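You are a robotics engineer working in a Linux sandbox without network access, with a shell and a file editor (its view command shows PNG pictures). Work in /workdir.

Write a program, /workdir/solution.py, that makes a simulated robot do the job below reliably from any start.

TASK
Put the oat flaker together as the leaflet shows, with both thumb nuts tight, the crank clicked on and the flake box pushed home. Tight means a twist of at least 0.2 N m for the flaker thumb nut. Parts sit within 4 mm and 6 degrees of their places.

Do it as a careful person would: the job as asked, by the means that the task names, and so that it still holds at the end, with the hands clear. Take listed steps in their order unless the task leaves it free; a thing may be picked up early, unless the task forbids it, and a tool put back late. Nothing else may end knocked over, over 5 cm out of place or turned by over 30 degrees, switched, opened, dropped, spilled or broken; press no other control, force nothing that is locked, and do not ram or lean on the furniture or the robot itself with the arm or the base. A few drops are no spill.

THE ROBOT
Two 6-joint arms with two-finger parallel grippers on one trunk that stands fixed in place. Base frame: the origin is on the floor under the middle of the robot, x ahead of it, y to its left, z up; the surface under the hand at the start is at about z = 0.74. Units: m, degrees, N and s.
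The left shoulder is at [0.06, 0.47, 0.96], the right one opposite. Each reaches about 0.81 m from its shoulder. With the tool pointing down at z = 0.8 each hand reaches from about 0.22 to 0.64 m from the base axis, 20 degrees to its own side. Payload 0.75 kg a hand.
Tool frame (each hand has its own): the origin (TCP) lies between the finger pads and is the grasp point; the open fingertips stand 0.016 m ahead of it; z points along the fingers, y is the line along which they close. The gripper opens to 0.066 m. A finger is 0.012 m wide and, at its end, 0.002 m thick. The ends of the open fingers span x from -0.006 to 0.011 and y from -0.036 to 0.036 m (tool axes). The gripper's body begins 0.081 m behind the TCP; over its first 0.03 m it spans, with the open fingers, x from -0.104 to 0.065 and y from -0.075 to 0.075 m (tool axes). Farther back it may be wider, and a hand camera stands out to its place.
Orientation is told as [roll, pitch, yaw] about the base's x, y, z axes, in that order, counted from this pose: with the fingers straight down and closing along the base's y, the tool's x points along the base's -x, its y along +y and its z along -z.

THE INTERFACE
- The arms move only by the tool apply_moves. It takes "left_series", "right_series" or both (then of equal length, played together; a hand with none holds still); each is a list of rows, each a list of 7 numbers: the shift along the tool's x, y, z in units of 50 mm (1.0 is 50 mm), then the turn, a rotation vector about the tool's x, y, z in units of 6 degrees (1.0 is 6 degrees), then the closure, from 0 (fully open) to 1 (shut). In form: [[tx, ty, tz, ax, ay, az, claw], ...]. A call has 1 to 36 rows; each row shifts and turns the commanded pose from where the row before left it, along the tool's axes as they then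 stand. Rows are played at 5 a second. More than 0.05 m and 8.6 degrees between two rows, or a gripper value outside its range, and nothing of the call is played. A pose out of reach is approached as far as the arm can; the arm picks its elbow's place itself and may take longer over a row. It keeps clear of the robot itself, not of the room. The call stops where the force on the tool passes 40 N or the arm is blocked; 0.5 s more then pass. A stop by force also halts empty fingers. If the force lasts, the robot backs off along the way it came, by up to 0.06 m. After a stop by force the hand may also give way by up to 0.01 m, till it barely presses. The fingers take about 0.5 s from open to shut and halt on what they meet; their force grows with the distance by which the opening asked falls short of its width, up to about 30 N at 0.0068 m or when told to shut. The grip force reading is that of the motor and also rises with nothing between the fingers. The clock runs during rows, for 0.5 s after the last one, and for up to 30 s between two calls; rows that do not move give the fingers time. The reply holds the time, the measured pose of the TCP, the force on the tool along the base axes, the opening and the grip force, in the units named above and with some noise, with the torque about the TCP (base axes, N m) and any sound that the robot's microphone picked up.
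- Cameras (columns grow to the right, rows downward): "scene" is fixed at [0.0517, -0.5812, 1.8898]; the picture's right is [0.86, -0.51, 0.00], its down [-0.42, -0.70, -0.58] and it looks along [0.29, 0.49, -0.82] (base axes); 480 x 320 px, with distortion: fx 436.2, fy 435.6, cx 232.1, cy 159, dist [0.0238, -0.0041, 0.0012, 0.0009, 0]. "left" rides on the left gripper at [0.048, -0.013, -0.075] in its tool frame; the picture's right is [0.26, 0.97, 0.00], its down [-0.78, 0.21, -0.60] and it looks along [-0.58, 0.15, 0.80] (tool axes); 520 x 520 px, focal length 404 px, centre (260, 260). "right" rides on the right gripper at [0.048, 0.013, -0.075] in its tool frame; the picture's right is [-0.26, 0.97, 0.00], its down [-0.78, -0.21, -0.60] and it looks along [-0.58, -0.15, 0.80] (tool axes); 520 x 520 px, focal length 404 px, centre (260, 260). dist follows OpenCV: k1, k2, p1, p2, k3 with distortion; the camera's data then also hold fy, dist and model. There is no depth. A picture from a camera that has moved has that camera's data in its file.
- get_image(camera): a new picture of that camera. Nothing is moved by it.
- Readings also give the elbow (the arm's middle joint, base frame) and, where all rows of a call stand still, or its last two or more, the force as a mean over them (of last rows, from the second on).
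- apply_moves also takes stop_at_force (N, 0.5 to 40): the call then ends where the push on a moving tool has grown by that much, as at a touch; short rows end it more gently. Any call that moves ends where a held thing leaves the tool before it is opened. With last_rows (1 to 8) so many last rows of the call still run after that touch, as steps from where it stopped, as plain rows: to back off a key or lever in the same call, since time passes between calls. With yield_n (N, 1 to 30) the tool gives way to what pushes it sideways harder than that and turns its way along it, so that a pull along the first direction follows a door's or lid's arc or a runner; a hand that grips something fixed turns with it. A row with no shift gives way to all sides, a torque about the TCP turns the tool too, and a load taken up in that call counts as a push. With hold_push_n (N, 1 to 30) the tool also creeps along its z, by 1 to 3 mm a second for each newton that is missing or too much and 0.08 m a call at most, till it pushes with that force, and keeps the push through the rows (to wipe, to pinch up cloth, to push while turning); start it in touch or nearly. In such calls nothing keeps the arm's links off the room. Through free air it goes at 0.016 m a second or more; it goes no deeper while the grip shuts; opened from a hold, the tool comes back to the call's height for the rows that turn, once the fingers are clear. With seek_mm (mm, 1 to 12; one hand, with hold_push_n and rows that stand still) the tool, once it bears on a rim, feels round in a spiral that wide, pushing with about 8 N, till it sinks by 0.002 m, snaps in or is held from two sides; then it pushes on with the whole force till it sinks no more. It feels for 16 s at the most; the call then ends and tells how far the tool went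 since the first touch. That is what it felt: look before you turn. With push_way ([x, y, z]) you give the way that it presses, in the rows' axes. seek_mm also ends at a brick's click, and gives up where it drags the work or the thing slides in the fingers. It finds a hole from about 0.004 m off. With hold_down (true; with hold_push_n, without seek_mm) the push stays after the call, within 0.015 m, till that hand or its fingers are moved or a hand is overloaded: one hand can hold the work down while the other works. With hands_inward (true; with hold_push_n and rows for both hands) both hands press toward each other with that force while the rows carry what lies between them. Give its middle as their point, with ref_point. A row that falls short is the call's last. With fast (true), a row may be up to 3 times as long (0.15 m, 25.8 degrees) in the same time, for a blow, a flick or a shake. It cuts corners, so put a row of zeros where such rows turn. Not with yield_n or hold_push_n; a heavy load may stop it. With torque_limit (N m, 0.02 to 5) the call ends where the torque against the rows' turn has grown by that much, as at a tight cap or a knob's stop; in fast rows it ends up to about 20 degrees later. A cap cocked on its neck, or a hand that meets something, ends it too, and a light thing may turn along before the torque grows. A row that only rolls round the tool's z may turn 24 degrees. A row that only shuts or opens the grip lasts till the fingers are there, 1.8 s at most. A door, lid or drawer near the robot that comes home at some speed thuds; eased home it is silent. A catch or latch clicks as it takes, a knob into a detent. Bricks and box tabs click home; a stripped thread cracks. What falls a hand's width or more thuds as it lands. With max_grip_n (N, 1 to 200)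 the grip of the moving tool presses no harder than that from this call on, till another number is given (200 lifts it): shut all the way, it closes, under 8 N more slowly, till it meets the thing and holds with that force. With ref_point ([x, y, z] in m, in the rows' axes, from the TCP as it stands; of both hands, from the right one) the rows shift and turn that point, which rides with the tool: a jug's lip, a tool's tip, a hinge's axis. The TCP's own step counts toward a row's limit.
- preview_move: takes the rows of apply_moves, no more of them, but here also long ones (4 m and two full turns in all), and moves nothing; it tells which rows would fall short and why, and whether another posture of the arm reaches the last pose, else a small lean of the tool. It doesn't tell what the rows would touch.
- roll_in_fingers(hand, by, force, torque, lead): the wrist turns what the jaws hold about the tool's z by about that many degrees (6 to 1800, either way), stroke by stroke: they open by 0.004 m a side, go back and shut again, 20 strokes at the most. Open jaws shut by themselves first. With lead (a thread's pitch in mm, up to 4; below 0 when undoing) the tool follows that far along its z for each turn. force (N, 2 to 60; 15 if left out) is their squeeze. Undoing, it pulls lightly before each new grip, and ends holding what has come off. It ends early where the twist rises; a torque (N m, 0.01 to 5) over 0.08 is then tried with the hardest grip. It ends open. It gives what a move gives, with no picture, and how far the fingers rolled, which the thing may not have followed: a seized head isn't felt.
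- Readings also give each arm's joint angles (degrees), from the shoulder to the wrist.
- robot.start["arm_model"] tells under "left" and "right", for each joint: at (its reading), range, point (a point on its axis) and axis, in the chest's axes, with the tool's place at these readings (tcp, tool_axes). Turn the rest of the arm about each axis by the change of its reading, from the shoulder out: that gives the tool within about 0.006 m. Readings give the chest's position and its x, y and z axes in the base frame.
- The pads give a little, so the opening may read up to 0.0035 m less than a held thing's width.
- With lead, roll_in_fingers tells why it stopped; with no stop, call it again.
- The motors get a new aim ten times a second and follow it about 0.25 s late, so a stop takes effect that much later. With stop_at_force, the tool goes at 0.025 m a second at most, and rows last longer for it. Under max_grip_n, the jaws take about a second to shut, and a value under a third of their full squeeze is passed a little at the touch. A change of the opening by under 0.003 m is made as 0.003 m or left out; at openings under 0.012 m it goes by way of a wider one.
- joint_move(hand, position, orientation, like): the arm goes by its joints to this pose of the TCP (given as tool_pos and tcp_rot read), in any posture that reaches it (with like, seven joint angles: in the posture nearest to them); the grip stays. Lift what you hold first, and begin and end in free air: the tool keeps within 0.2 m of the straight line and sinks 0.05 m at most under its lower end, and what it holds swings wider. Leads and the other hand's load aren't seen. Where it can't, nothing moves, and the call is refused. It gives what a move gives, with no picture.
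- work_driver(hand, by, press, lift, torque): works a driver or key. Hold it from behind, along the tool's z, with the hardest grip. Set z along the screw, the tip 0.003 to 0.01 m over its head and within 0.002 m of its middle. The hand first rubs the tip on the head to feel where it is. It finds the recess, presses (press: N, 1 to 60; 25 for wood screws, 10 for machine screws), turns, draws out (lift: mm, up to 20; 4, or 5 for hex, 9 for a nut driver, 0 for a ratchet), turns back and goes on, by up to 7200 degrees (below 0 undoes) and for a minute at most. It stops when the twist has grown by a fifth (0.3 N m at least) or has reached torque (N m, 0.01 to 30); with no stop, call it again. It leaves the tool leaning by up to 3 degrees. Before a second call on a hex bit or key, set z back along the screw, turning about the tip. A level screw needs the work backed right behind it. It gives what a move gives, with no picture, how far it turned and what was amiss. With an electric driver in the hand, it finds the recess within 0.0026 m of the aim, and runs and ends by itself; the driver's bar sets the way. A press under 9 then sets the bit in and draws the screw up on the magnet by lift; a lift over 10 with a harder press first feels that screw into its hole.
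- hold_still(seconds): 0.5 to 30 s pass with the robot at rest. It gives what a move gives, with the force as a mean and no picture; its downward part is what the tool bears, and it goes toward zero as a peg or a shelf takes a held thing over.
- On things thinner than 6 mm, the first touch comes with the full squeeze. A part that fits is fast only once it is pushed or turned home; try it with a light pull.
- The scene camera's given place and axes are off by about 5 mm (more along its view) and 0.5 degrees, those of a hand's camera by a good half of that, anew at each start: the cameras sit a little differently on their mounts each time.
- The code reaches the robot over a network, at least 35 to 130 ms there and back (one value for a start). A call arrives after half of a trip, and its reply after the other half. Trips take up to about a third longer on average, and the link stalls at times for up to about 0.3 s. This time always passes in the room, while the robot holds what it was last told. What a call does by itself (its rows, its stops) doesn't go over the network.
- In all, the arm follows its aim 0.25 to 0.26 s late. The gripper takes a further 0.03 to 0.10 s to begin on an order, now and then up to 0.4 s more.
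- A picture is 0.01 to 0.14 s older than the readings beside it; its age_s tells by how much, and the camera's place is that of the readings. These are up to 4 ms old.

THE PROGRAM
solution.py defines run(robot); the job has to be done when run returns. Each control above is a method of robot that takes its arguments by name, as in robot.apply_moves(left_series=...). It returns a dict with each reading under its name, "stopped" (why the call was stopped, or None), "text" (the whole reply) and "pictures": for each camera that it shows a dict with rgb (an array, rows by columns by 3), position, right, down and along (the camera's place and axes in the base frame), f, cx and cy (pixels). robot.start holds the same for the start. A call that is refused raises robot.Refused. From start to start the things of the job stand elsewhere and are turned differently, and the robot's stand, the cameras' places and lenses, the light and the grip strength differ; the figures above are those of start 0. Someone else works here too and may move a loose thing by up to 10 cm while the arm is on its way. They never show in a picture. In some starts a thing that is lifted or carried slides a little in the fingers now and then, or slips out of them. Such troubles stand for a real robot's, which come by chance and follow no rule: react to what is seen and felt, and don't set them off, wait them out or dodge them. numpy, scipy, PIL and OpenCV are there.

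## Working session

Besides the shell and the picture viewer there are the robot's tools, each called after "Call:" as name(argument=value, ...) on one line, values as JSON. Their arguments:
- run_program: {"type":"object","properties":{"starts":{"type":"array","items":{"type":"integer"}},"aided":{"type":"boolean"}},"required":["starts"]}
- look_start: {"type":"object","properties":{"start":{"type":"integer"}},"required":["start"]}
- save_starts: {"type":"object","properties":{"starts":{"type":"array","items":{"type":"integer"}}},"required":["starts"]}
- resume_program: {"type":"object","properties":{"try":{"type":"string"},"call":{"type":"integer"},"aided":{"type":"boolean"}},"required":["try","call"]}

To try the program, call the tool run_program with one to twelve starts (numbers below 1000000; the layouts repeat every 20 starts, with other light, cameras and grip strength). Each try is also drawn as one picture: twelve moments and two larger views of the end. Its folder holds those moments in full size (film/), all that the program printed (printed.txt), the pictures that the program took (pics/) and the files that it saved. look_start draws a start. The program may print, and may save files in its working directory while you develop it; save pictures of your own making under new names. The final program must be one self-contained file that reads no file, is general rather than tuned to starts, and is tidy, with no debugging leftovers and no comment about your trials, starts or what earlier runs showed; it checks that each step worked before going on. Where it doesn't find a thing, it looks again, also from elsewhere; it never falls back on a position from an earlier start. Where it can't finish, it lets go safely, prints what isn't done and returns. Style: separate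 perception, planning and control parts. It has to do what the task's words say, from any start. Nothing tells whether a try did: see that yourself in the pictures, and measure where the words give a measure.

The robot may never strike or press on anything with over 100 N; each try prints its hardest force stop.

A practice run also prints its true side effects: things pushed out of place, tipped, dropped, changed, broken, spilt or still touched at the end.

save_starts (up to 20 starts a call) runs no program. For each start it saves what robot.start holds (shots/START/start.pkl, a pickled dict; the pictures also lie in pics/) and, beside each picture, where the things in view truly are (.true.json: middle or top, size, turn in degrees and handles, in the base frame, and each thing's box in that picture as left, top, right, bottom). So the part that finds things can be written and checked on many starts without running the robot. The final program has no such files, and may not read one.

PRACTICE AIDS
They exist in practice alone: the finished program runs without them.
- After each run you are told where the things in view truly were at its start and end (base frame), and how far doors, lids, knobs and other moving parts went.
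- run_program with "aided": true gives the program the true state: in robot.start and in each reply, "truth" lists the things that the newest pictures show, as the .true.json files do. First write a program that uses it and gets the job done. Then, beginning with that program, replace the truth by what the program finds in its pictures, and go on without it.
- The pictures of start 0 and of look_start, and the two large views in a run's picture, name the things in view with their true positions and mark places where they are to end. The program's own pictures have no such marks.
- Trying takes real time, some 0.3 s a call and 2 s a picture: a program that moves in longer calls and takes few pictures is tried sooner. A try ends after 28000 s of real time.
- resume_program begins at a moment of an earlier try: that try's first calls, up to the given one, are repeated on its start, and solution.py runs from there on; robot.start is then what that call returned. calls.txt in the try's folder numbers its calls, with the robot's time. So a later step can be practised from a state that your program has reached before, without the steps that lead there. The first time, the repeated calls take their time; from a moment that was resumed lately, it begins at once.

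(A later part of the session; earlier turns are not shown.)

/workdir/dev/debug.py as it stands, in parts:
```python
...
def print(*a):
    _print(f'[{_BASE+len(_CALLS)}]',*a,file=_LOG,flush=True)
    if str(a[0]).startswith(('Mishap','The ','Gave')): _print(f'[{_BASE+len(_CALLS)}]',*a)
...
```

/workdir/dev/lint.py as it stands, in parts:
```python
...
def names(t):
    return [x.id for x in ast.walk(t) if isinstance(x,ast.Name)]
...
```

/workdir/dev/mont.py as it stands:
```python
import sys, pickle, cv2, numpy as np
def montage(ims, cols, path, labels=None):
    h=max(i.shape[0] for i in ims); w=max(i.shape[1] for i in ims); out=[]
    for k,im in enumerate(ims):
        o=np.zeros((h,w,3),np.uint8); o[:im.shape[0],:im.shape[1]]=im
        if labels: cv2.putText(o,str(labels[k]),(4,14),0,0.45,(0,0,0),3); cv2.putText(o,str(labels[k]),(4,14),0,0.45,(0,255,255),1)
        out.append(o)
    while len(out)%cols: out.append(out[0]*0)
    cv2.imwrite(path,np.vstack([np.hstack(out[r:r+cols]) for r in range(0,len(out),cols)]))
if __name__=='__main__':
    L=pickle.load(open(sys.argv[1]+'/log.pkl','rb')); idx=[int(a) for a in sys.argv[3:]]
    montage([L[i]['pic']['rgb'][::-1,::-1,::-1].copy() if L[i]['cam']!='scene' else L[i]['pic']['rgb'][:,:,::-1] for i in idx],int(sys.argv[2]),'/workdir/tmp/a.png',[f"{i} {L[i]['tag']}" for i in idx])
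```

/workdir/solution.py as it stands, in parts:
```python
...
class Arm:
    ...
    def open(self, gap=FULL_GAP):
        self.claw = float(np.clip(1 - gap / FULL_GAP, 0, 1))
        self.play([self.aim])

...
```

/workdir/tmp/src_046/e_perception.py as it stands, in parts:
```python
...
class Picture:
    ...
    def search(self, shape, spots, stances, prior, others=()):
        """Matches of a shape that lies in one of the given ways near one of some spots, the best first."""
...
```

Call:
run_program(starts=[122,123,126,127,128,133,134,139,132,130,135,137])

```text
start 122: the program ran to its end; ended at 1560 s after 940 calls; force stops 0; side effects: none; picture: runs/046_start122/film.png
truly, at the start (base frame, m): short-axle roller middle [0.593, -0.2, 0.759], turned -138.0 degrees; long-axle roller middle [0.528, -0.215, 0.759], turned 157.0 degrees; bearing block middle [0.39, 0.267, 0.758], turned -91.0 degrees; bearing block middle [0.391, 0.332, 0.758], turned -91.0 degrees; flaker cover middle [0.485, 0.287, 0.755], turned -91.0 degrees; hopper middle [0.59, 0.274, 0.78], turned -1.0 degrees; flake box middle [0.5, 0.385, 0.77], turned -91.0 degrees; flaker thumb nut middle [0.427, -0.29, 0.757], turned -90.0 degrees; flaker thumb nut middle [0.372, -0.289, 0.757], turned -90.0 degrees; crank middle [0.42, -0.217, 0.755], turned 180.0 degrees; oat flaker frame middle [0.525, 0.08, 0.817], turned -90.0 degrees; flaker fittings tray middle [0.483, -0.23, 0.745], turned -90.0 degrees; flaker parts tray middle [0.491, 0.325, 0.745], turned -91.0 degrees
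truly, at the end (base frame, m): short-axle roller middle [0.443, 0.029, 0.832], turned 97.0 degrees; long-axle roller middle [0.411, 0.016, 0.832], turned 1.0 degrees; bearing block middle [0.426, 0.067, 0.851], turned 91.0 degrees; bearing block middle [0.427, -0.008, 0.851], turned 91.0 degrees; flaker cover middle [0.427, 0.029, 0.876], turned 91.0 degrees; hopper middle [0.426, 0.029, 0.909], turned 91.0 degrees; flake box middle [0.41, 0.029, 0.78], turned -89.0 degrees; flaker thumb nut middle [0.466, -0.007, 0.886], turned 17.0 degrees; flaker thumb nut middle [0.387, 0.066, 0.886], turned -33.0 degrees; crank middle [0.414, -0.064, 0.805], turned 1.0 degrees; brown gift box lid flap middle [0.465, -0.539, 0.741], turned to 0.0 degrees (shut 90.0, open 0.0); flaker parts tray middle [0.491, 0.325, 0.745], turned -91.0 degrees; brown gift box left lid wing middle [0.365, -0.632, 0.741], turned to 0.0 degrees (shut 90.0, open 0.0); flaker fittings tray middle [0.483, -0.23, 0.745], turned -90.0 degrees; brown gift box lid middle [0.465, -0.635, 0.741], turned to 0.0 degrees (shut 90.0, open 0.0); brown gift box right lid wing middle [0.566, -0.632, 0.741], turned to 0.0 degrees (shut 90.0, open 0.0)
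truly, parts that move: brown gift box lid flap turns from 90 (shut) to 0 (open) degrees: 0 at the start, 0 to 0 on the way, 0 at the end; brown gift box left lid wing turns from 90 (shut) to 0 (open) degrees: 0 at the start, 0 to 0 on the way, 0 at the end; brown gift box lid turns from 90 (shut) to 0 (open) degrees: 0 at the start, 0 to 0 on the way, 0 at the end; brown gift box right lid wing turns from 90 (shut) to 0 (open) degrees: 0 at the start, 0 to 0 on the way, 0 at the end; brown gift box left back ear turns from 90 (shut) to 0 (open) degrees: 0 at the start, 0 to 0 on the way, 0 at the end
Mishap: the bearing block is no longer where it was.
The oat flaker is put together.

start 123: the program ran to its end; ended at 1526 s after 927 calls; force stops 0; side effects: none; picture: runs/046_start123/film.png
truly, at the start (base frame, m): short-axle roller middle [0.572, -0.281, 0.759], turned -133.0 degrees; long-axle roller middle [0.508, -0.301, 0.759], turned 162.0 degrees; bearing block middle [0.391, 0.224, 0.758], turned -75.0 degrees; bearing block middle [0.374, 0.287, 0.758], turned -75.0 degrees; flaker cover middle [0.477, 0.27, 0.755], turned -75.0 degrees; hopper middle [0.581, 0.285, 0.78], turned 15.0 degrees; flake box middle [0.464, 0.368, 0.77], turned -75.0 degrees; flaker thumb nut middle [0.415, -0.384, 0.757], turned -85.0 degrees; flaker thumb nut middle [0.36, -0.389, 0.757], turned -85.0 degrees; crank middle [0.401, -0.312, 0.755], turned -175.0 degrees; oat flaker frame middle [0.525, -0.02, 0.817], turned -90.0 degrees; flaker parts tray middle [0.472, 0.308, 0.745], turned -75.0 degrees; flaker fittings tray middle [0.465, -0.32, 0.745], turned -85.0 degrees
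truly, at the end (base frame, m): short-axle roller middle [0.45, 0.026, 0.832], turned -3.0 degrees; long-axle roller middle [0.419, 0.015, 0.832], turned -3.0 degrees; bearing block middle [0.433, -0.009, 0.851], turned -93.0 degrees; bearing block middle [0.438, 0.065, 0.851], turned -93.0 degrees; flaker cover middle [0.434, 0.027, 0.876], turned 87.0 degrees; hopper middle [0.434, 0.027, 0.909], turned 88.0 degrees; flake box middle [0.418, 0.028, 0.78], turned -93.0 degrees; flaker thumb nut middle [0.398, 0.067, 0.886], turned 163.0 degrees; flaker thumb nut middle [0.472, -0.011, 0.886], turned 158.0 degrees; crank middle [0.415, -0.065, 0.805], turned 11.0 degrees; flaker fittings tray middle [0.464, -0.32, 0.745], turned -85.0 degrees; flaker parts tray middle [0.472, 0.308, 0.745], turned -75.0 degrees; brown gift box lid flap middle [0.465, -0.639, 0.741], turned to 0.0 degrees (shut 90.0, open 0.0); brown gift box left lid wing middle [0.365, -0.732, 0.741], turned to 0.0 degrees (shut 90.0, open 0.0)
truly, parts that move: brown gift box lid flap turns from 90 (shut) to 0 (open) degrees: 0 at the start, 0 to 0 on the way, 0 at the end; brown gift box left lid wing turns from 90 (shut) to 0 (open) degrees: 0 at the start, 0 to 0 on the way, 0 at the end; brown gift box lid turns from 90 (shut) to 0 (open) degrees: 0 at the start, 0 to 0 on the way, 0 at the end; brown gift box right lid wing turns from 90 (shut) to 0 (open) degrees: 0 at the start, 0 to 0 on the way, 0 at the end; brown gift box left back ear turns from 90 (shut) to 0 (open) degrees: 0 at the start, 0 to 0 on the way, 0 at the end
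The oat flaker is put together.

start 126: the program ran to its end; ended at 1510 s after 895 calls; force stops 0; side effects: none; picture: runs/046_start126/film.png
truly, at the start (base frame, m): short-axle roller middle [0.535, -0.197, 0.759], turned -142.0 degrees; long-axle roller middle [0.469, -0.207, 0.759], turned 153.0 degrees; bearing block middle [0.343, 0.273, 0.758], turned -82.0 degrees; bearing block middle [0.334, 0.337, 0.758], turned -82.0 degrees; flaker cover middle [0.434, 0.308, 0.755], turned -82.0 degrees; hopper middle [0.54, 0.31, 0.78], turned 8.0 degrees; flake box middle [0.433, 0.406, 0.77], turned -82.0 degrees; flaker thumb nut middle [0.364, -0.275, 0.757], turned -94.0 degrees; flaker thumb nut middle [0.31, -0.271, 0.757], turned -94.0 degrees; crank middle [0.362, -0.201, 0.755], turned 176.0 degrees; flaker fittings tray middle [0.424, -0.219, 0.745], turned -94.0 degrees; oat flaker frame middle [0.475, 0.08, 0.817], turned -90.0 degrees; flaker parts tray middle [0.434, 0.346, 0.745], turned -82.0 degrees
truly, at the end (base frame, m): short-axle roller middle [0.44, 0.023, 0.832], turned 3.0 degrees; long-axle roller middle [0.409, 0.009, 0.832], turned 3.0 degrees; bearing block middle [0.422, 0.061, 0.851], turned -87.0 degrees; bearing block middle [0.426, -0.014, 0.851], turned 93.0 degrees; flaker cover middle [0.424, 0.023, 0.876], turned 93.0 degrees; hopper middle [0.424, 0.022, 0.909], turned -87.0 degrees; flake box middle [0.407, 0.021, 0.78], turned -87.0 degrees; flaker thumb nut middle [0.465, -0.012, 0.886], turned 147.0 degrees; flaker thumb nut middle [0.383, 0.058, 0.886], turned -154.0 degrees; crank middle [0.413, -0.071, 0.805], turned 4.0 degrees; flaker parts tray middle [0.434, 0.346, 0.745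], turned -82.0 degrees; brown gift box lid flap middle [0.415, -0.539, 0.741], turned to 0.0 degrees (shut 90.0, open 0.0); brown gift box left lid wing middle [0.315, -0.632, 0.741], turned to 0.0 degrees (shut 90.0, open 0.0); flaker fittings tray middle [0.425, -0.219, 0.745], turned -94.0 degrees; brown gift box lid middle [0.415, -0.635, 0.741], turned to 0.0 degrees (shut 90.0, open 0.0); brown gift box right lid wing middle [0.516, -0.632, 0.741], turned to 0.0 degrees (shut 90.0, open 0.0)
truly, parts that move: brown gift box lid flap turns from 90 (shut) to 0 (open) degrees: 0 at the start, 0 to 0 on the way, 0 at the end; brown gift box lid turns from 90 (shut) to 0 (open) degrees: 0 at the start, 0 to 0 on the way, 0 at the end; brown gift box left lid wing turns from 90 (shut) to 0 (open) degrees: 0 at the start, 0 to 0 on the way, 0 at the end; brown gift box right lid wing turns from 90 (shut) to 0 (open) degrees: 0 at the start, 0 to 0 on the way, 0 at the end
The oat flaker is put together.

start 127: the program ran to its end; ended at 1672 s after 963 calls; force stops 0; side effects: none; picture: runs/046_start127/film.png
truly, at the start (base frame, m): short-axle roller middle [0.51, -0.156, 0.759], turned -140.0 degrees; long-axle roller middle [0.445, -0.168, 0.759], turned 155.0 degrees; bearing block middle [0.311, 0.419, 0.758], turned -116.0 degrees; bearing block middle [0.339, 0.477, 0.758], turned -116.0 degrees; flaker cover middle [0.407, 0.398, 0.755], turned -116.0 degrees; hopper middle [0.496, 0.342, 0.78], turned -26.0 degrees; flake box middle [0.461, 0.48, 0.77], turned -116.0 degrees; flaker thumb nut middle [0.341, -0.238, 0.757], turned -93.0 degrees; flaker thumb nut middle [0.286, -0.236, 0.757], turned -93.0 degrees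; crank middle [0.337, -0.165, 0.755], turned 177.0 degrees; oat flaker frame middle [0.475, 0.13, 0.817], turned -90.0 degrees; flaker fittings tray middle [0.399, -0.181, 0.745], turned -93.0 degrees; flaker parts tray middle [0.428, 0.43, 0.745], turned -116.0 degrees; flaker leaflet middle [0.731, 0.136, 0.873], turned -92.0 degrees
truly, at the end (base frame, m): short-axle roller middle [0.439, 0.016, 0.832], turned -2.0 degrees; long-axle roller middle [0.408, 0.005, 0.832], turned -2.0 degrees; bearing block middle [0.423, -0.019, 0.851], turned 88.0 degrees; bearing block middle [0.426, 0.055, 0.851], turned 88.0 degrees; flaker cover middle [0.424, 0.018, 0.876], turned 88.0 degrees; hopper middle [0.424, 0.018, 0.909], turned -91.0 degrees; flake box middle [0.408, 0.018, 0.78], turned -92.0 degrees; flaker thumb nut middle [0.462, -0.021, 0.886], turned 110.0 degrees; flaker thumb nut middle [0.387, 0.056, 0.886], turned -154.0 degrees; crank middle [0.405, -0.075, 0.805], turned 177.0 degrees; flaker parts tray middle [0.428, 0.43, 0.745], turned -116.0 degrees; brown gift box lid flap middle [0.415, -0.489, 0.741], turned to 0.0 degrees (shut 90.0, open 0.0); brown gift box left lid wing middle [0.315, -0.582, 0.741], turned to 0.0 degrees (shut 90.0, open 0.0); brown gift box lid middle [0.415, -0.585, 0.741], turned to 0.0 degrees (shut 90.0, open 0.0); brown gift box right lid wing middle [0.515, -0.582, 0.741], turned to 0.0 degrees (shut 90.0, open 0.0); flaker fittings tray middle [0.397, -0.181, 0.745], turned -93.0 degrees
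truly, parts that move: brown gift box lid flap turns from 90 (shut) to 0 (open) degrees: 0 at the start, 0 to 0 on the way, 0 at the end; brown gift box lid turns from 90 (shut) to 0 (open) degrees: 0 at the start, 0 to 0 on the way, 0 at the end; brown gift box left lid wing turns from 90 (shut) to 0 (open) degrees: 0 at the start, 0 to 0 on the way, 0 at the end; brown gift box right lid wing turns from 90 (shut) to 0 (open) degrees: 0 at the start, 0 to 0 on the way, 0 at the end; brown gift box left back ear turns from 90 (shut) to 0 (open) degrees: 0 at the start, 0 to 0 on the way, 0 at the end
Mishap: the bearing block is no longer where it was.
The oat flaker is put together.

start 128: the program ran to its end; ended at 1589 s after 942 calls; force stops 0; side effects: none; picture: runs/046_start128/film.png
truly, at the start (base frame, m): short-axle roller middle [0.597, -0.289, 0.759], turned -132.0 degrees; long-axle roller middle [0.534, -0.31, 0.759], turned 163.0 degrees; bearing block middle [0.371, 0.224, 0.758], turned -84.0 degrees; bearing block middle [0.364, 0.289, 0.758], turned -84.0 degrees; flaker cover middle [0.463, 0.256, 0.755], turned -84.0 degrees; hopper middle [0.569, 0.256, 0.78], turned 6.0 degrees; flake box middle [0.465, 0.355, 0.77], turned -84.0 degrees; flaker thumb nut middle [0.442, -0.395, 0.757], turned -84.0 degrees; flaker thumb nut middle [0.387, -0.4, 0.757], turned -84.0 degrees; crank middle [0.427, -0.323, 0.755], turned -174.0 degrees; oat flaker frame middle [0.525, -0.02, 0.817], turned -90.0 degrees; flaker parts tray middle [0.464, 0.295, 0.745], turned -84.0 degrees; flaker fittings tray middle [0.491, -0.33, 0.745], turned -84.0 degrees
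truly, at the end (base frame, m): short-axle roller middle [0.459, 0.045, 0.832], turned 1.0 degrees; long-axle roller middle [0.428, 0.033, 0.832], turned 1.0 degrees; bearing block middle [0.443, 0.084, 0.851], turned -89.0 degrees; bearing block middle [0.444, 0.009, 0.851], turned 91.0 degrees; flaker cover middle [0.443, 0.046, 0.876], turned 90.0 degrees; hopper middle [0.443, 0.045, 0.909], turned 90.0 degrees; flake box middle [0.426, 0.046, 0.78], turned -89.0 degrees; flaker thumb nut middle [0.483, 0.01, 0.886], turned 44.0 degrees; flaker thumb nut middle [0.404, 0.083, 0.886], turned 48.0 degrees; crank middle [0.429, -0.047, 0.805], turned 3.0 degrees; flaker fittings tray middle [0.488, -0.33, 0.745], turned -84.0 degrees; flaker parts tray middle [0.464, 0.295, 0.745], turned -84.0 degrees; brown gift box lid flap middle [0.465, -0.639, 0.741], turned to 0.0 degrees (shut 90.0, open 0.0); brown gift box left lid wing middle [0.365, -0.732, 0.741], turned to 0.0 degrees (shut 90.0, open 0.0)
truly, parts that move: brown gift box lid flap turns from 90 (shut) to 0 (open) degrees: 0 at the start, 0 to 0 on the way, 0 at the end; brown gift box left lid wing turns from 90 (shut) to 0 (open) degrees: 0 at the start, 0 to 0 on the way, 0 at the end; brown gift box lid turns from 90 (shut) to 0 (open) degrees: 0 at the start, 0 to 0 on the way, 0 at the end; brown gift box right lid wing turns from 90 (shut) to 0 (open) degrees: 0 at the start, 0 to 0 on the way, 0 at the end
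The oat flaker is put together.

start 133: the program ran to its end; ended at 1621 s after 975 calls; force stops 0; side effects: none; picture: runs/046_start133/film.png
truly, at the start (base frame, m): short-axle roller middle [0.589, -0.293, 0.759], turned -128.0 degrees; long-axle roller middle [0.527, -0.318, 0.759], turned 166.0 degrees; bearing block middle [0.368, 0.235, 0.758], turned -87.0 degrees; bearing block middle [0.365, 0.3, 0.758], turned -87.0 degrees; flaker cover middle [0.462, 0.262, 0.755], turned -87.0 degrees; hopper middle [0.567, 0.254, 0.78], turned 3.0 degrees; flake box middle [0.471, 0.36, 0.77], turned -87.0 degrees; flaker thumb nut middle [0.44, -0.408, 0.757], turned -81.0 degrees; flaker thumb nut middle [0.385, -0.416, 0.757], turned -81.0 degrees; crank middle [0.421, -0.337, 0.755], turned -171.0 degrees; oat flaker frame middle [0.525, -0.02, 0.817], turned -90.0 degrees; flaker fittings tray middle [0.485, -0.34, 0.745], turned -81.0 degrees; flaker parts tray middle [0.465, 0.3, 0.745], turned -87.0 degrees
truly, at the end (base frame, m): short-axle roller middle [0.452, 0.028, 0.832], turned -2.0 degrees; long-axle roller middle [0.421, 0.017, 0.832], turned -2.0 degrees; bearing block middle [0.438, 0.068, 0.851], turned -92.0 degrees; bearing block middle [0.436, -0.008, 0.851], turned 88.0 degrees; flaker cover middle [0.437, 0.03, 0.876], turned 88.0 degrees; hopper middle [0.437, 0.029, 0.909], turned 88.0 degrees; flake box middle [0.42, 0.029, 0.78], turned -92.0 degrees; flaker thumb nut middle [0.475, -0.008, 0.886], turned -31.0 degrees; flaker thumb nut middle [0.399, 0.068, 0.886], turned 177.0 degrees; crank middle [0.419, -0.063, 0.805], turned 175.0 degrees; flaker fittings tray middle [0.483, -0.34, 0.745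], turned -81.0 degrees; flaker parts tray middle [0.465, 0.3, 0.745], turned -87.0 degrees; brown gift box lid flap middle [0.465, -0.639, 0.741], turned to 0.0 degrees (shut 90.0, open 0.0); brown gift box left lid wing middle [0.365, -0.732, 0.741], turned to 0.0 degrees (shut 90.0, open 0.0)
truly, parts that move: brown gift box lid flap turns from 90 (shut) to 0 (open) degrees: 0 at the start, 0 to 0 on the way, 0 at the end; brown gift box lid turns from 90 (shut) to 0 (open) degrees: 0 at the start, 0 to 0 on the way, 0 at the end; brown gift box left lid wing turns from 90 (shut) to 0 (open) degrees: 0 at the start, 0 to 0 on the way, 0 at the end; brown gift box right lid wing turns from 90 (shut) to 0 (open) degrees: 0 at the start, 0 to 0 on the way, 0 at the end; brown gift box back wall turns from 90 (shut) to 0 (open) degrees: -0 at the start, -0 to -0 on the way, -0 at the end
Mishap: the thumb nut is no longer where it was.
Mishap: it found no way there; nothing moved.
The oat flaker is put together.

start 134: the program ran to its end; ended at 1611 s after 947 calls; force stops 0; side effects: none; picture: runs/046_start134/film.png
truly, at the start (base frame, m): short-axle roller middle [0.577, -0.242, 0.759], turned -143.0 degrees; long-axle roller middle [0.511, -0.25, 0.759], turned 151.0 degrees; bearing block middle [0.393, 0.155, 0.758], turned -88.0 degrees; bearing block middle [0.392, 0.22, 0.758], turned -88.0 degrees; flaker cover middle [0.488, 0.179, 0.755], turned -88.0 degrees; hopper middle [0.593, 0.17, 0.78], turned 2.0 degrees; flake box middle [0.498, 0.278, 0.77], turned -88.0 degrees; flaker thumb nut middle [0.404, -0.315, 0.757], turned -96.0 degrees; flaker thumb nut middle [0.349, -0.309, 0.757], turned -96.0 degrees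; crank middle [0.404, -0.241, 0.755], turned 174.0 degrees; flaker parts tray middle [0.492, 0.218, 0.745], turned -88.0 degrees; flaker fittings tray middle [0.464, -0.26, 0.745], turned -96.0 degrees; oat flaker frame middle [0.525, -0.02, 0.817], turned -90.0 degrees
truly, at the end (base frame, m): short-axle roller middle [0.449, 0.017, 0.832], turned 5.0 degrees; long-axle roller middle [0.419, -0.001, 0.832], turned 5.0 degrees; bearing block middle [0.43, 0.053, 0.851], turned -85.0 degrees; bearing block middle [0.436, -0.021, 0.851], turned -85.0 degrees; flaker cover middle [0.433, 0.016, 0.876], turned -85.0 degrees; hopper middle [0.432, 0.016, 0.909], turned 95.0 degrees; flake box middle [0.416, 0.014, 0.78], turned -85.0 degrees; flaker thumb nut middle [0.391, 0.048, 0.886], turned 62.0 degrees; flaker thumb nut middle [0.476, -0.018, 0.886], turned -168.0 degrees; crank middle [0.429, -0.08, 0.805], turned 6.0 degrees; flaker fittings tray middle [0.465, -0.26, 0.745], turned -96.0 degrees; brown gift box lid flap middle [0.465, -0.639, 0.741], turned to 0.0 degrees (shut 90.0, open 0.0); flaker parts tray middle [0.492, 0.218, 0.745], turned -88.0 degrees; brown gift box left lid wing middle [0.365, -0.732, 0.741], turned to 0.0 degrees (shut 90.0, open 0.0)
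truly, parts that move: brown gift box lid flap turns from 90 (shut) to 0 (open) degrees: 0 at the start, 0 to 0 on the way, 0 at the end; brown gift box left lid wing turns from 90 (shut) to 0 (open) degrees: 0 at the start, 0 to 0 on the way, 0 at the end; brown gift box lid turns from 90 (shut) to 0 (open) degrees: 0 at the start, 0 to 0 on the way, 0 at the end; brown gift box right lid wing turns from 90 (shut) to 0 (open) degrees: 0 at the start, 0 to 0 on the way, 0 at the end
Mishap: the bearing block is no longer where it was.
The oat flaker is put together.

start 139: the program ran to its end; ended at 1560 s after 902 calls; force stops 0; side effects: none; picture: runs/046_start139/film.png
truly, at the start (base frame, m): short-axle roller middle [0.557, -0.299, 0.759], turned -138.0 degrees; long-axle roller middle [0.491, -0.314, 0.759], turned 157.0 degrees; bearing block middle [0.347, 0.225, 0.758], turned -94.0 degrees; bearing block middle [0.352, 0.29, 0.758], turned -94.0 degrees; flaker cover middle [0.443, 0.24, 0.755], turned -94.0 degrees; hopper middle [0.547, 0.22, 0.78], turned -4.0 degrees; flake box middle [0.464, 0.337, 0.77], turned -94.0 degrees; flaker thumb nut middle [0.391, -0.388, 0.757], turned -91.0 degrees; flaker thumb nut middle [0.336, -0.387, 0.757], turned -91.0 degrees; crank middle [0.384, -0.315, 0.755], turned 179.0 degrees; flaker parts tray middle [0.451, 0.278, 0.745], turned -94.0 degrees; oat flaker frame middle [0.525, -0.02, 0.817], turned -90.0 degrees; flaker fittings tray middle [0.446, -0.328, 0.745], turned -91.0 degrees
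truly, at the end (base frame, m): short-axle roller middle [0.454, 0.04, 0.832], turned 1.0 degrees; long-axle roller middle [0.423, 0.028, 0.832], turned 0.0 degrees; bearing block middle [0.439, 0.079, 0.851], turned 90.0 degrees; bearing block middle [0.439, 0.004, 0.851], turned 90.0 degrees; flaker cover middle [0.439, 0.041, 0.876], turned 90.0 degrees; hopper middle [0.439, 0.04, 0.909], turned 90.0 degrees; flake box middle [0.422, 0.042, 0.78], turned -90.0 degrees; flaker thumb nut middle [0.478, 0.004, 0.886], turned -136.0 degrees; flaker thumb nut middle [0.399, 0.078, 0.886], turned 145.0 degrees; crank middle [0.423, -0.052, 0.805], turned 179.0 degrees; flaker fittings tray middle [0.449, -0.328, 0.745], turned -91.0 degrees; flaker parts tray middle [0.451, 0.278, 0.745], turned -94.0 degrees; brown gift box lid flap middle [0.465, -0.639, 0.741], turned to 0.0 degrees (shut 90.0, open 0.0); brown gift box left lid wing middle [0.365, -0.732, 0.741], turned to 0.0 degrees (shut 90.0, open 0.0)
truly, parts that move: brown gift box lid flap turns from 90 (shut) to 0 (open) degrees: 0 at the start, 0 to 0 on the way, 0 at the end; brown gift box lid turns from 90 (shut) to 0 (open) degrees: 0 at the start, 0 to 0 on the way, 0 at the end; brown gift box left lid wing turns from 90 (shut) to 0 (open) degrees: 0 at the start, 0 to 0 on the way, 0 at the end; brown gift box right lid wing turns from 90 (shut) to 0 (open) degrees: 0 at the start, 0 to 0 on the way, 0 at the end
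The oat flaker is put together.

start 132: the program ran to its end; ended at 1535 s after 933 calls; force stops 0; side effects: none; picture: runs/046_start132/film.png
truly, at the start (base frame, m): short-axle roller middle [0.566, -0.195, 0.759], turned -142.0 degrees; long-axle roller middle [0.5, -0.204, 0.759], turned 153.0 degrees; bearing block middle [0.364, 0.261, 0.758], turned -83.0 degrees; bearing block middle [0.355, 0.326, 0.758], turned -83.0 degrees; flaker cover middle [0.455, 0.295, 0.755], turned -83.0 degrees; hopper middle [0.561, 0.296, 0.78], turned 7.0 degrees; flake box middle [0.456, 0.394, 0.77], turned -83.0 degrees; flaker thumb nut middle [0.394, -0.27, 0.757], turned -95.0 degrees; flaker thumb nut middle [0.34, -0.266, 0.757], turned -95.0 degrees; crank middle [0.393, -0.197, 0.755], turned 175.0 degrees; flaker parts tray middle [0.455, 0.333, 0.745], turned -83.0 degrees; flaker fittings tray middle [0.454, -0.215, 0.745], turned -95.0 degrees; oat flaker frame middle [0.525, 0.08, 0.817], turned -90.0 degrees
truly, at the end (base frame, m): short-axle roller middle [0.453, 0.041, 0.832], turned -1.0 degrees; long-axle roller middle [0.422, 0.029, 0.832], turned -1.0 degrees; bearing block middle [0.438, 0.08, 0.851], turned -91.0 degrees; bearing block middle [0.437, 0.005, 0.851], turned 89.0 degrees; flaker cover middle [0.437, 0.043, 0.876], turned 89.0 degrees; hopper middle [0.438, 0.042, 0.909], turned -91.0 degrees; flake box middle [0.421, 0.042, 0.78], turned -91.0 degrees; flaker thumb nut middle [0.476, 0.004, 0.886], turned 48.0 degrees; flaker thumb nut middle [0.399, 0.08, 0.886], turned 117.0 degrees; crank middle [0.421, -0.051, 0.805], turned 0.0 degrees; flaker parts tray middle [0.455, 0.333, 0.745],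 turned -83.0 degrees; brown gift box lid flap middle [0.465, -0.539, 0.741], turned to 0.0 degrees (shut 90.0, open 0.0); brown gift box left lid wing middle [0.365, -0.632, 0.741], turned to 0.0 degrees (shut 90.0, open 0.0); flaker fittings tray middle [0.455, -0.215, 0.745], turned -95.0 degrees; brown gift box lid middle [0.465, -0.635, 0.741], turned to 0.0 degrees (shut 90.0, open 0.0); brown gift box left back ear middle [0.355, -0.736, 0.741], turned to 0.0 degrees (shut 90.0, open 0.0)
truly, parts that move: brown gift box lid flap turns from 90 (shut) to 0 (open) degrees: 0 at the start, 0 to 0 on the way, 0 at the end; brown gift box lid turns from 90 (shut) to 0 (open) degrees: 0 at the start, 0 to 0 on the way, 0 at the end; brown gift box right lid wing turns from 90 (shut) to 0 (open) degrees: 0 at the start, 0 to 0 on the way, 0 at the end; brown gift box left lid wing turns from 90 (shut) to 0 (open) degrees: 0 at the start, 0 to 0 on the way, 0 at the end; brown gift box left back ear turns from 90 (shut) to 0 (open) degrees: 0 at the start, 0 to 0 on the way, 0 at the end
Mishap: the bearing block is no longer where it was.
The oat flaker is put together.

start 130: the program ran to its end; ended at 1539 s after 919 calls; force stops 0; side effects: none; picture: runs/046_start130/film.png
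truly, at the start (base frame, m): short-axle roller middle [0.634, -0.194, 0.759], turned -150.0 degrees; long-axle roller middle [0.567, -0.194, 0.759], turned 144.0 degrees; bearing block middle [0.425, 0.367, 0.758], turned -83.0 degrees; bearing block middle [0.417, 0.431, 0.758], turned -83.0 degrees; flaker cover middle [0.517, 0.401, 0.755], turned -83.0 degrees; hopper middle [0.622, 0.403, 0.78], turned 7.0 degrees; flake box middle [0.517, 0.5, 0.77], turned -83.0 degrees; flaker thumb nut middle [0.453, -0.244, 0.757], turned -103.0 degrees; flaker thumb nut middle [0.399, -0.232, 0.757], turned -103.0 degrees; crank middle [0.462, -0.171, 0.755], turned 167.0 degrees; flaker fittings tray middle [0.52, -0.198, 0.745], turned -103.0 degrees; oat flaker frame middle [0.575, 0.13, 0.817], turned -90.0 degrees; flaker parts tray middle [0.517, 0.439, 0.745], turned -83.0 degrees
truly, at the end (base frame, m): short-axle roller middle [0.452, 0.042, 0.832], turned 94.0 degrees; long-axle roller middle [0.42, 0.03, 0.832], turned -1.0 degrees; bearing block middle [0.435, 0.007, 0.851], turned 89.0 degrees; bearing block middle [0.437, 0.081, 0.851], turned -91.0 degrees; flaker cover middle [0.436, 0.043, 0.876], turned -91.0 degrees; hopper middle [0.435, 0.043, 0.909], turned 89.0 degrees; flake box middle [0.419, 0.044, 0.78], turned -91.0 degrees; flaker thumb nut middle [0.475, 0.005, 0.886], turned -167.0 degrees; flaker thumb nut middle [0.398, 0.081, 0.886], turned -148.0 degrees; crank middle [0.419, -0.05, 0.805], turned 176.0 degrees; brown gift box left lid wing middle [0.415, -0.582, 0.741], turned to 0.0 degrees (shut 90.0, open 0.0); flaker parts tray middle [0.517, 0.439, 0.745], turned -83.0 degrees; brown gift box lid flap middle [0.515, -0.489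, 0.741], turned to 0.0 degrees (shut 90.0, open 0.0); brown gift box lid middle [0.515, -0.585, 0.741], turned to 0.0 degrees (shut 90.0, open 0.0); brown gift box left back ear middle [0.405, -0.686, 0.741], turned to 0.0 degrees (shut 90.0, open 0.0); flaker fittings tray middle [0.522, -0.197, 0.745], turned -103.0 degrees
truly, parts that move: brown gift box lid flap turns from 90 (shut) to 0 (open) degrees: 0 at the start, 0 to 0 on the way, 0 at the end; brown gift box left lid wing turns from 90 (shut) to 0 (open) degrees: 0 at the start, 0 to 0 on the way, 0 at the end; brown gift box lid turns from 90 (shut) to 0 (open) degrees: 0 at the start, 0 to 0 on the way, 0 at the end; brown gift box back wall turns from 90 (shut) to 0 (open) degrees: -0 at the start, -0 to -0 on the way, -0 at the end; brown gift box left back ear turns from 90 (shut) to 0 (open) degrees: 0 at the start, 0 to 0 on the way, 0 at the end; brown gift box right lid wing turns from 90 (shut) to 0 (open) degrees: 0 at the start, 0 to 0 on the way, 0 at the end
The oat flaker is put together.

start 135: the program ran to its end; ended at 1505 s after 890 calls; force stops 0; side effects: none; picture: runs/046_start135/film.png
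truly, at the start (base frame, m): short-axle roller middle [0.551, -0.14, 0.759], turned -147.0 degrees; long-axle roller middle [0.484, -0.144, 0.759], turned 147.0 degrees; bearing block middle [0.339, 0.341, 0.758], turned -90.0 degrees; bearing block middle [0.338, 0.406, 0.758], turned -90.0 degrees; flaker cover middle [0.433, 0.363, 0.755], turned -90.0 degrees; hopper middle [0.538, 0.352, 0.78], turned 0.0 degrees; flake box middle [0.446, 0.461, 0.77], turned -90.0 degrees; flaker thumb nut middle [0.373, -0.2, 0.757], turned -100.0 degrees; flaker thumb nut middle [0.319, -0.191, 0.757], turned -100.0 degrees; crank middle [0.378, -0.127, 0.755], turned 170.0 degrees; flaker parts tray middle [0.438, 0.401, 0.745], turned -90.0 degrees; oat flaker frame middle [0.475, 0.13, 0.817], turned -90.0 degrees; flaker fittings tray middle [0.437, -0.151, 0.745], turned -100.0 degrees; flaker leaflet middle [0.731, 0.148, 0.873], turned -86.0 degrees
truly, at the end (base frame, m): short-axle roller middle [0.453, 0.06, 0.832], turned 0.0 degrees; long-axle roller middle [0.422, 0.047, 0.832], turned 1.0 degrees; bearing block middle [0.438, 0.024, 0.851], turned 90.0 degrees; bearing block middle [0.436, 0.099, 0.851], turned -89.0 degrees; flaker cover middle [0.438, 0.06, 0.876], turned 91.0 degrees; hopper middle [0.437, 0.059, 0.909], turned 91.0 degrees; flake box middle [0.42, 0.06, 0.78], turned -89.0 degrees; flaker thumb nut middle [0.477, 0.024, 0.886], turned 78.0 degrees; flaker thumb nut middle [0.398, 0.097, 0.886], turned -175.0 degrees; crank middle [0.423, -0.033, 0.805], turned 178.0 degrees; flaker parts tray middle [0.438, 0.401, 0.745], turned -90.0 degrees; brown gift box lid flap middle [0.415, -0.489, 0.741], turned to 0.0 degrees (shut 90.0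, open 0.0); brown gift box left lid wing middle [0.315, -0.582, 0.741], turned to 0.0 degrees (shut 90.0, open 0.0); brown gift box lid middle [0.415, -0.585, 0.741], turned to 0.0 degrees (shut 90.0, open 0.0); brown gift box right lid wing middle [0.515, -0.582, 0.741], turned to 0.0 degrees (shut 90.0, open 0.0); brown gift box left back ear middle [0.305, -0.686, 0.741], turned to 0.0 degrees (shut 90.0, open 0.0)
truly, parts that move: brown gift box lid flap turns from 90 (shut) to 0 (open) degrees: 0 at the start, 0 to 0 on the way, 0 at the end; brown gift box lid turns from 90 (shut) to 0 (open) degrees: 0 at the start, 0 to 0 on the way, 0 at the end; brown gift box right lid wing turns from 90 (shut) to 0 (open) degrees: 0 at the start, 0 to 0 on the way, 0 at the end; brown gift box left lid wing turns from 90 (shut) to 0 (open) degrees: 0 at the start, 0 to 0 on the way, 0 at the end; brown gift box back wall turns from 90 (shut) to 0 (open) degrees: -0 at the start, -0 to -0 on the way, -0 at the end; brown gift box left back ear turns from 90 (shut) to 0 (open) degrees: 0 at the start, 0 to 0 on the way, 0 at the end
The oat flaker is put together.

start 137: the program ran to its end; ended at 1498 s after 911 calls; force stops 0; side effects: none; picture: runs/046_start137/film.png
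truly, at the start (base frame, m): short-axle roller middle [0.633, -0.238, 0.759], turned -141.0 degrees; long-axle roller middle [0.567, -0.249, 0.759], turned 154.0 degrees; bearing block middle [0.455, 0.394, 0.758], turned -100.0 degrees; bearing block middle [0.466, 0.458, 0.758], turned -100.0 degrees; flaker cover middle [0.552, 0.399, 0.755], turned -100.0 degrees; hopper middle [0.653, 0.369, 0.78], turned -10.0 degrees; flake box middle [0.582, 0.493, 0.77], turned -100.0 degrees; flaker thumb nut middle [0.463, -0.318, 0.757], turned -93.0 degrees; flaker thumb nut middle [0.408, -0.315, 0.757], turned -93.0 degrees; crank middle [0.46, -0.245, 0.755], turned 177.0 degrees; flaker fittings tray middle [0.521, -0.261, 0.745], turned -93.0 degrees; oat flaker frame middle [0.575, 0.08, 0.817], turned -90.0 degrees
truly, at the end (base frame, m): short-axle roller middle [0.432, 0.031, 0.832], turned 1.0 degrees; long-axle roller middle [0.401, 0.016, 0.832], turned 1.0 degrees; bearing block middle [0.416, -0.006, 0.851], turned -90.0 degrees; bearing block middle [0.415, 0.069, 0.851], turned -89.0 degrees; flaker cover middle [0.416, 0.031, 0.876], turned -89.0 degrees; hopper middle [0.417, 0.03, 0.909], turned -90.0 degrees; flake box middle [0.399, 0.031, 0.78], turned -89.0 degrees; flaker thumb nut middle [0.456, -0.006, 0.886], turned 69.0 degrees; flaker thumb nut middle [0.377, 0.067, 0.886], turned -156.0 degrees; crank middle [0.402, -0.064, 0.805], turned 135.0 degrees; brown gift box lid flap middle [0.515, -0.539, 0.741], turned to 0.0 degrees (shut 90.0, open 0.0); brown gift box left lid wing middle [0.415, -0.632, 0.741], turned to 0.0 degrees (shut 90.0, open 0.0); flaker parts tray middle [0.564, 0.435, 0.745], turned -100.0 degrees; flaker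 fittings tray middle [0.517, -0.262, 0.745], turned -94.0 degrees; brown gift box lid middle [0.515, -0.635, 0.741], turned to 0.0 degrees (shut 90.0, open 0.0); brown gift box left back ear middle [0.405, -0.736, 0.741], turned to 0.0 degrees (shut 90.0, open 0.0)
truly, parts that move: brown gift box lid flap turns from 90 (shut) to 0 (open) degrees: 0 at the start, 0 to 0 on the way, 0 at the end; brown gift box left lid wing turns from 90 (shut) to 0 (open) degrees: 0 at the start, 0 to 0 on the way, 0 at the end; brown gift box lid turns from 90 (shut) to 0 (open) degrees: 0 at the start, 0 to 0 on the way, 0 at the end; brown gift box left back ear turns from 90 (shut) to 0 (open) degrees: 0 at the start, 0 to 0 on the way, 0 at the end; brown gift box right lid wing turns from 90 (shut) to 0 (open) degrees: 0 at the start, 0 to 0 on the way, 0 at the end
The oat flaker is put together.
```

```bash
cd /workdir; cp solution.py tmp/solution_046.py; ls runs/046_start133 | head; grep -n -i -B4 -A6 "refus" runs/046_start133/calls.txt | head -30; awk '{print $4}' runs/046_start133/calls.txt | sort | uniq -c; ls runs/046_start133/pics | tail -4; for d in runs/044*; do awk '/ twist /{t=$4} /inspect thumb nut/{printf "%s ", t}' $d/trace.txt; done
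```

```text
calls.txt
film
film.png
pics
printed.txt
solution.py
    680 apply_moves
    175 get_image
    119 joint_move
997_left.json
997_left.png
998_right.json
998_right.png
0.46 0.43 0.42 0.46 0.49 0.44 0.45 0.48 0.45 0.43 0.48 0.42 0.44 0.48 0.44 0.45 0.47 0.46 0.46 0.44 0.45 0.49 0.45 0.45 
```

```bash
cd /workdir && awk 'NR>1 && $1!=p+1{print "gap after",p,$0} {p=$1}' runs/046_start133/calls.txt; awk '{printf "%s", substr($4,1,1)}' runs/046_start133/calls.txt | fold -w 100; echo; cd dev; python - <<'E'
import glob,cv2,re,numpy as np
from mont import montage
ims=[];names=[]
for d in sorted(glob.glob('../runs/046_start*')):
    f=sorted(glob.glob(d+'/pics/*right.png'),key=lambda p:int(re.search(r'(\d+)_right',p)[1]))[-1]
    im=cv2.imread(f)[::-1,::-1]; ims.append(cv2.resize((255*(im/255.)**.75).astype('uint8'),(390,390))); names.append(d[-3:])
montage(ims,4,'/workdir/tmp/a.jpg',names)
E
```

```text
jagjagjagjagjagjagjagjagjagjagjagjagjagjaagaaaaaaaaaaaaaaaaaaaaaaaagjaagjagjagjajagjagjagjagjagjagja
gjagjaagjaaagajaaagagaaaaaaaaagjaaaaaggaggaaaaaaaaggaaaggjaajaagajaagagaaaaaaagjaaaaaggaggaaaaaaaaag
gaaaggjaajaagjajagjagajaagagaaaaaagjaaaaggaggaaaaaaaggaaaggjajaagajaagagaaaaaagjaaaaaggaggaaaaaggaaa
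ggjaajaagajaagagaaaaaagjaaaaaggaggaaaaaajgggaaaggjajaagajaagagaaaaaajaajagjagajaagagaaaaaaaagjaaaaag
gaggaaaaaaaaggaaajaajaaagaaaaajagaaaaajaaaaajaaaaajagaaaajaaaaajaaaaaaajaaaaajagaaaajaaaaaaajaaaaaja
aaaajagaaaaaaaaaaggjajagajaagagaaaaaaaaagjaaaaaggaggaaaaaaggaaajaaajaagaaaaajagaaaaaajaaaaaaajaaaaaa
ajagaaaaajaaaaajaaaaaajaaaaajagaaaajaaaaajaaaaajaaaaaaajagaaaaaajaaaaaaajaaaaaajaaaaajagaaaajaaaaaaa
jagaaaaaaaaaggjajagajaagagaaaaaaaaagjaaaaaggaggaaaaaaaggaaaggjajaagajaagagaaaaaaaaaagjaaaaaggaggaaaa
aagaaggjaaagaaaaaaaaaaaaaaaaaaaaaaaaaggjaajaagajaagagaaaaaaagjaaajaaaaaaaaajaajaajagjagajaagagaaaaaa
gjaaaaaggaggaaaaaaaagaaaaaaaaaggaaajaaagaaaaaaaaaaaaaaaaaaaaaaaaggaajaajaa
```

View /workdir/tmp/a.jpg

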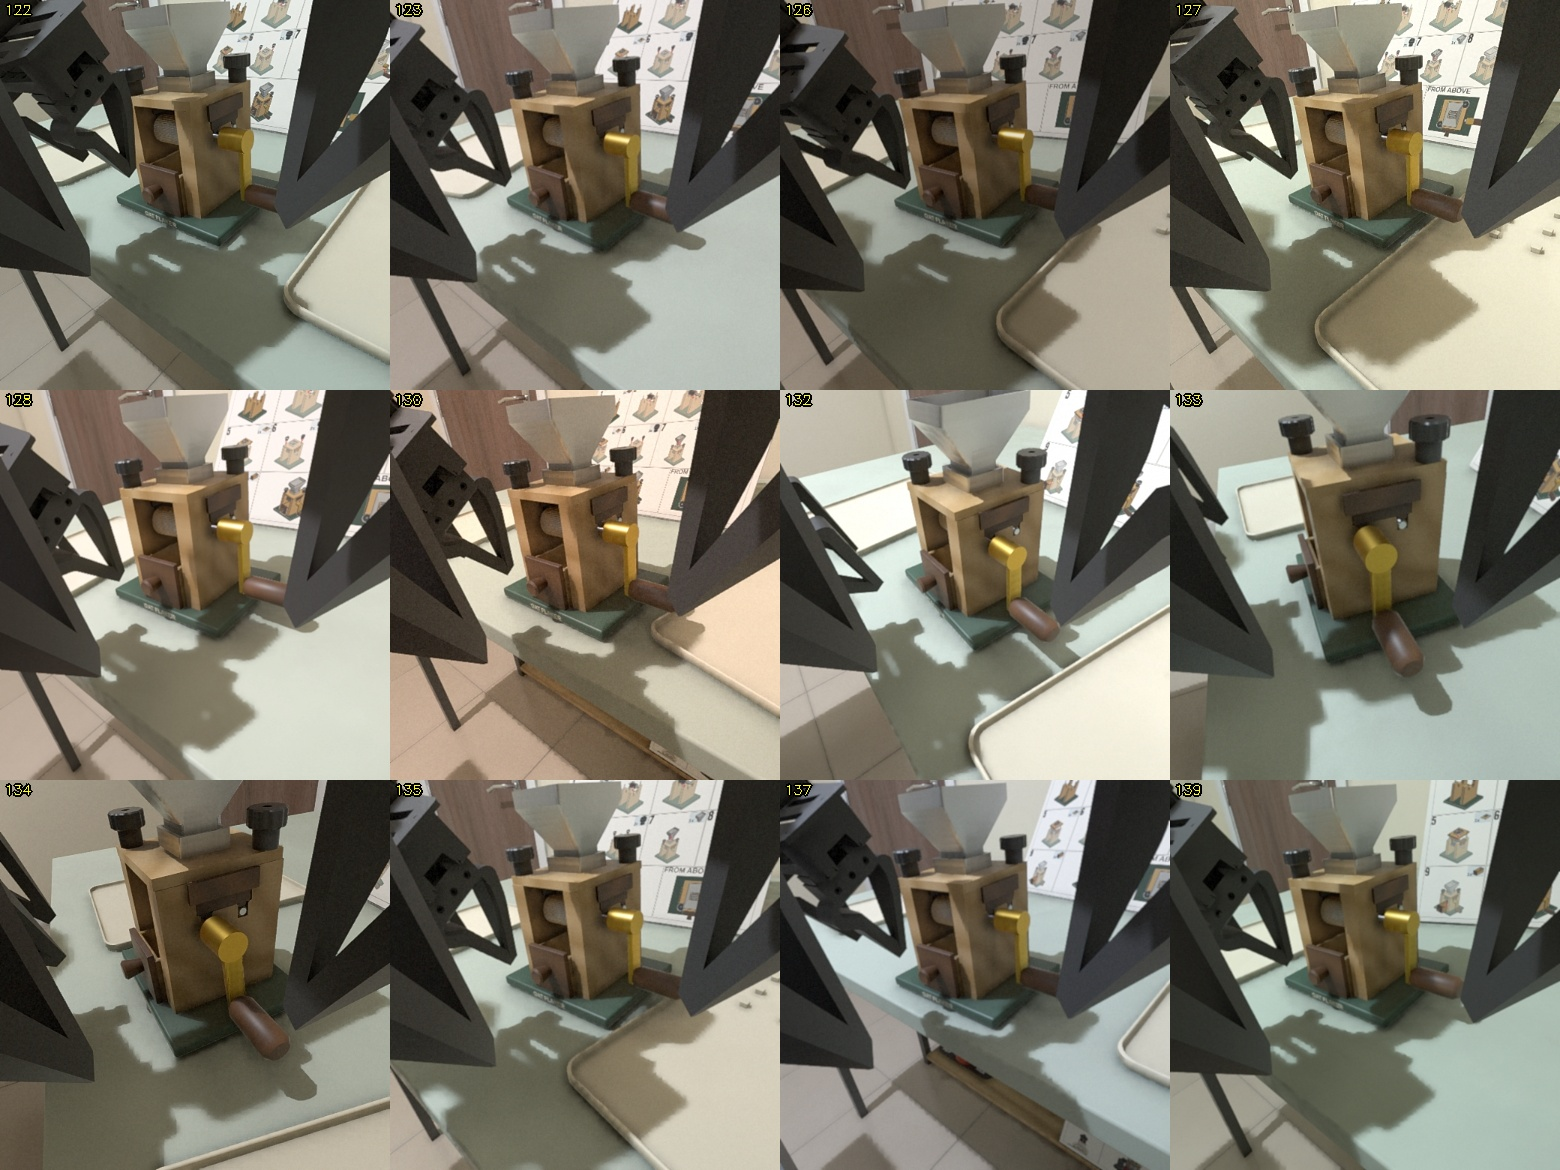

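```bash
cd /workdir && cmp solution.py tmp/solution_046.py && echo "identical to tested build" && python -c "import ast,sys; src=open('solution.py').read(); t=ast.parse(src); print('parses; run defined:', any(isinstance(n,ast.FunctionDef) and n.name=='run' for n in t.body))" && wc -l solution.py && grep -nE "\bopen\(|imread|imwrite|pickle|np\.load|np\.save|truth" solution.py | head
```

```text
identical to tested build
parses; run defined: True
2252 solution.py
1404:    def open(self, gap=FULL_GAP):
1409:        self.open(0.0)
1413:        self.open(self.gap + room)
1415:        self.open()
1963:            arm.open()
1986:        arm.open(opening(grip))
2045:        arm.open(plan.gap)
2192:        arm.open(NUT_OPENING)
2219:        arm.open(NUT_OPENING)
```

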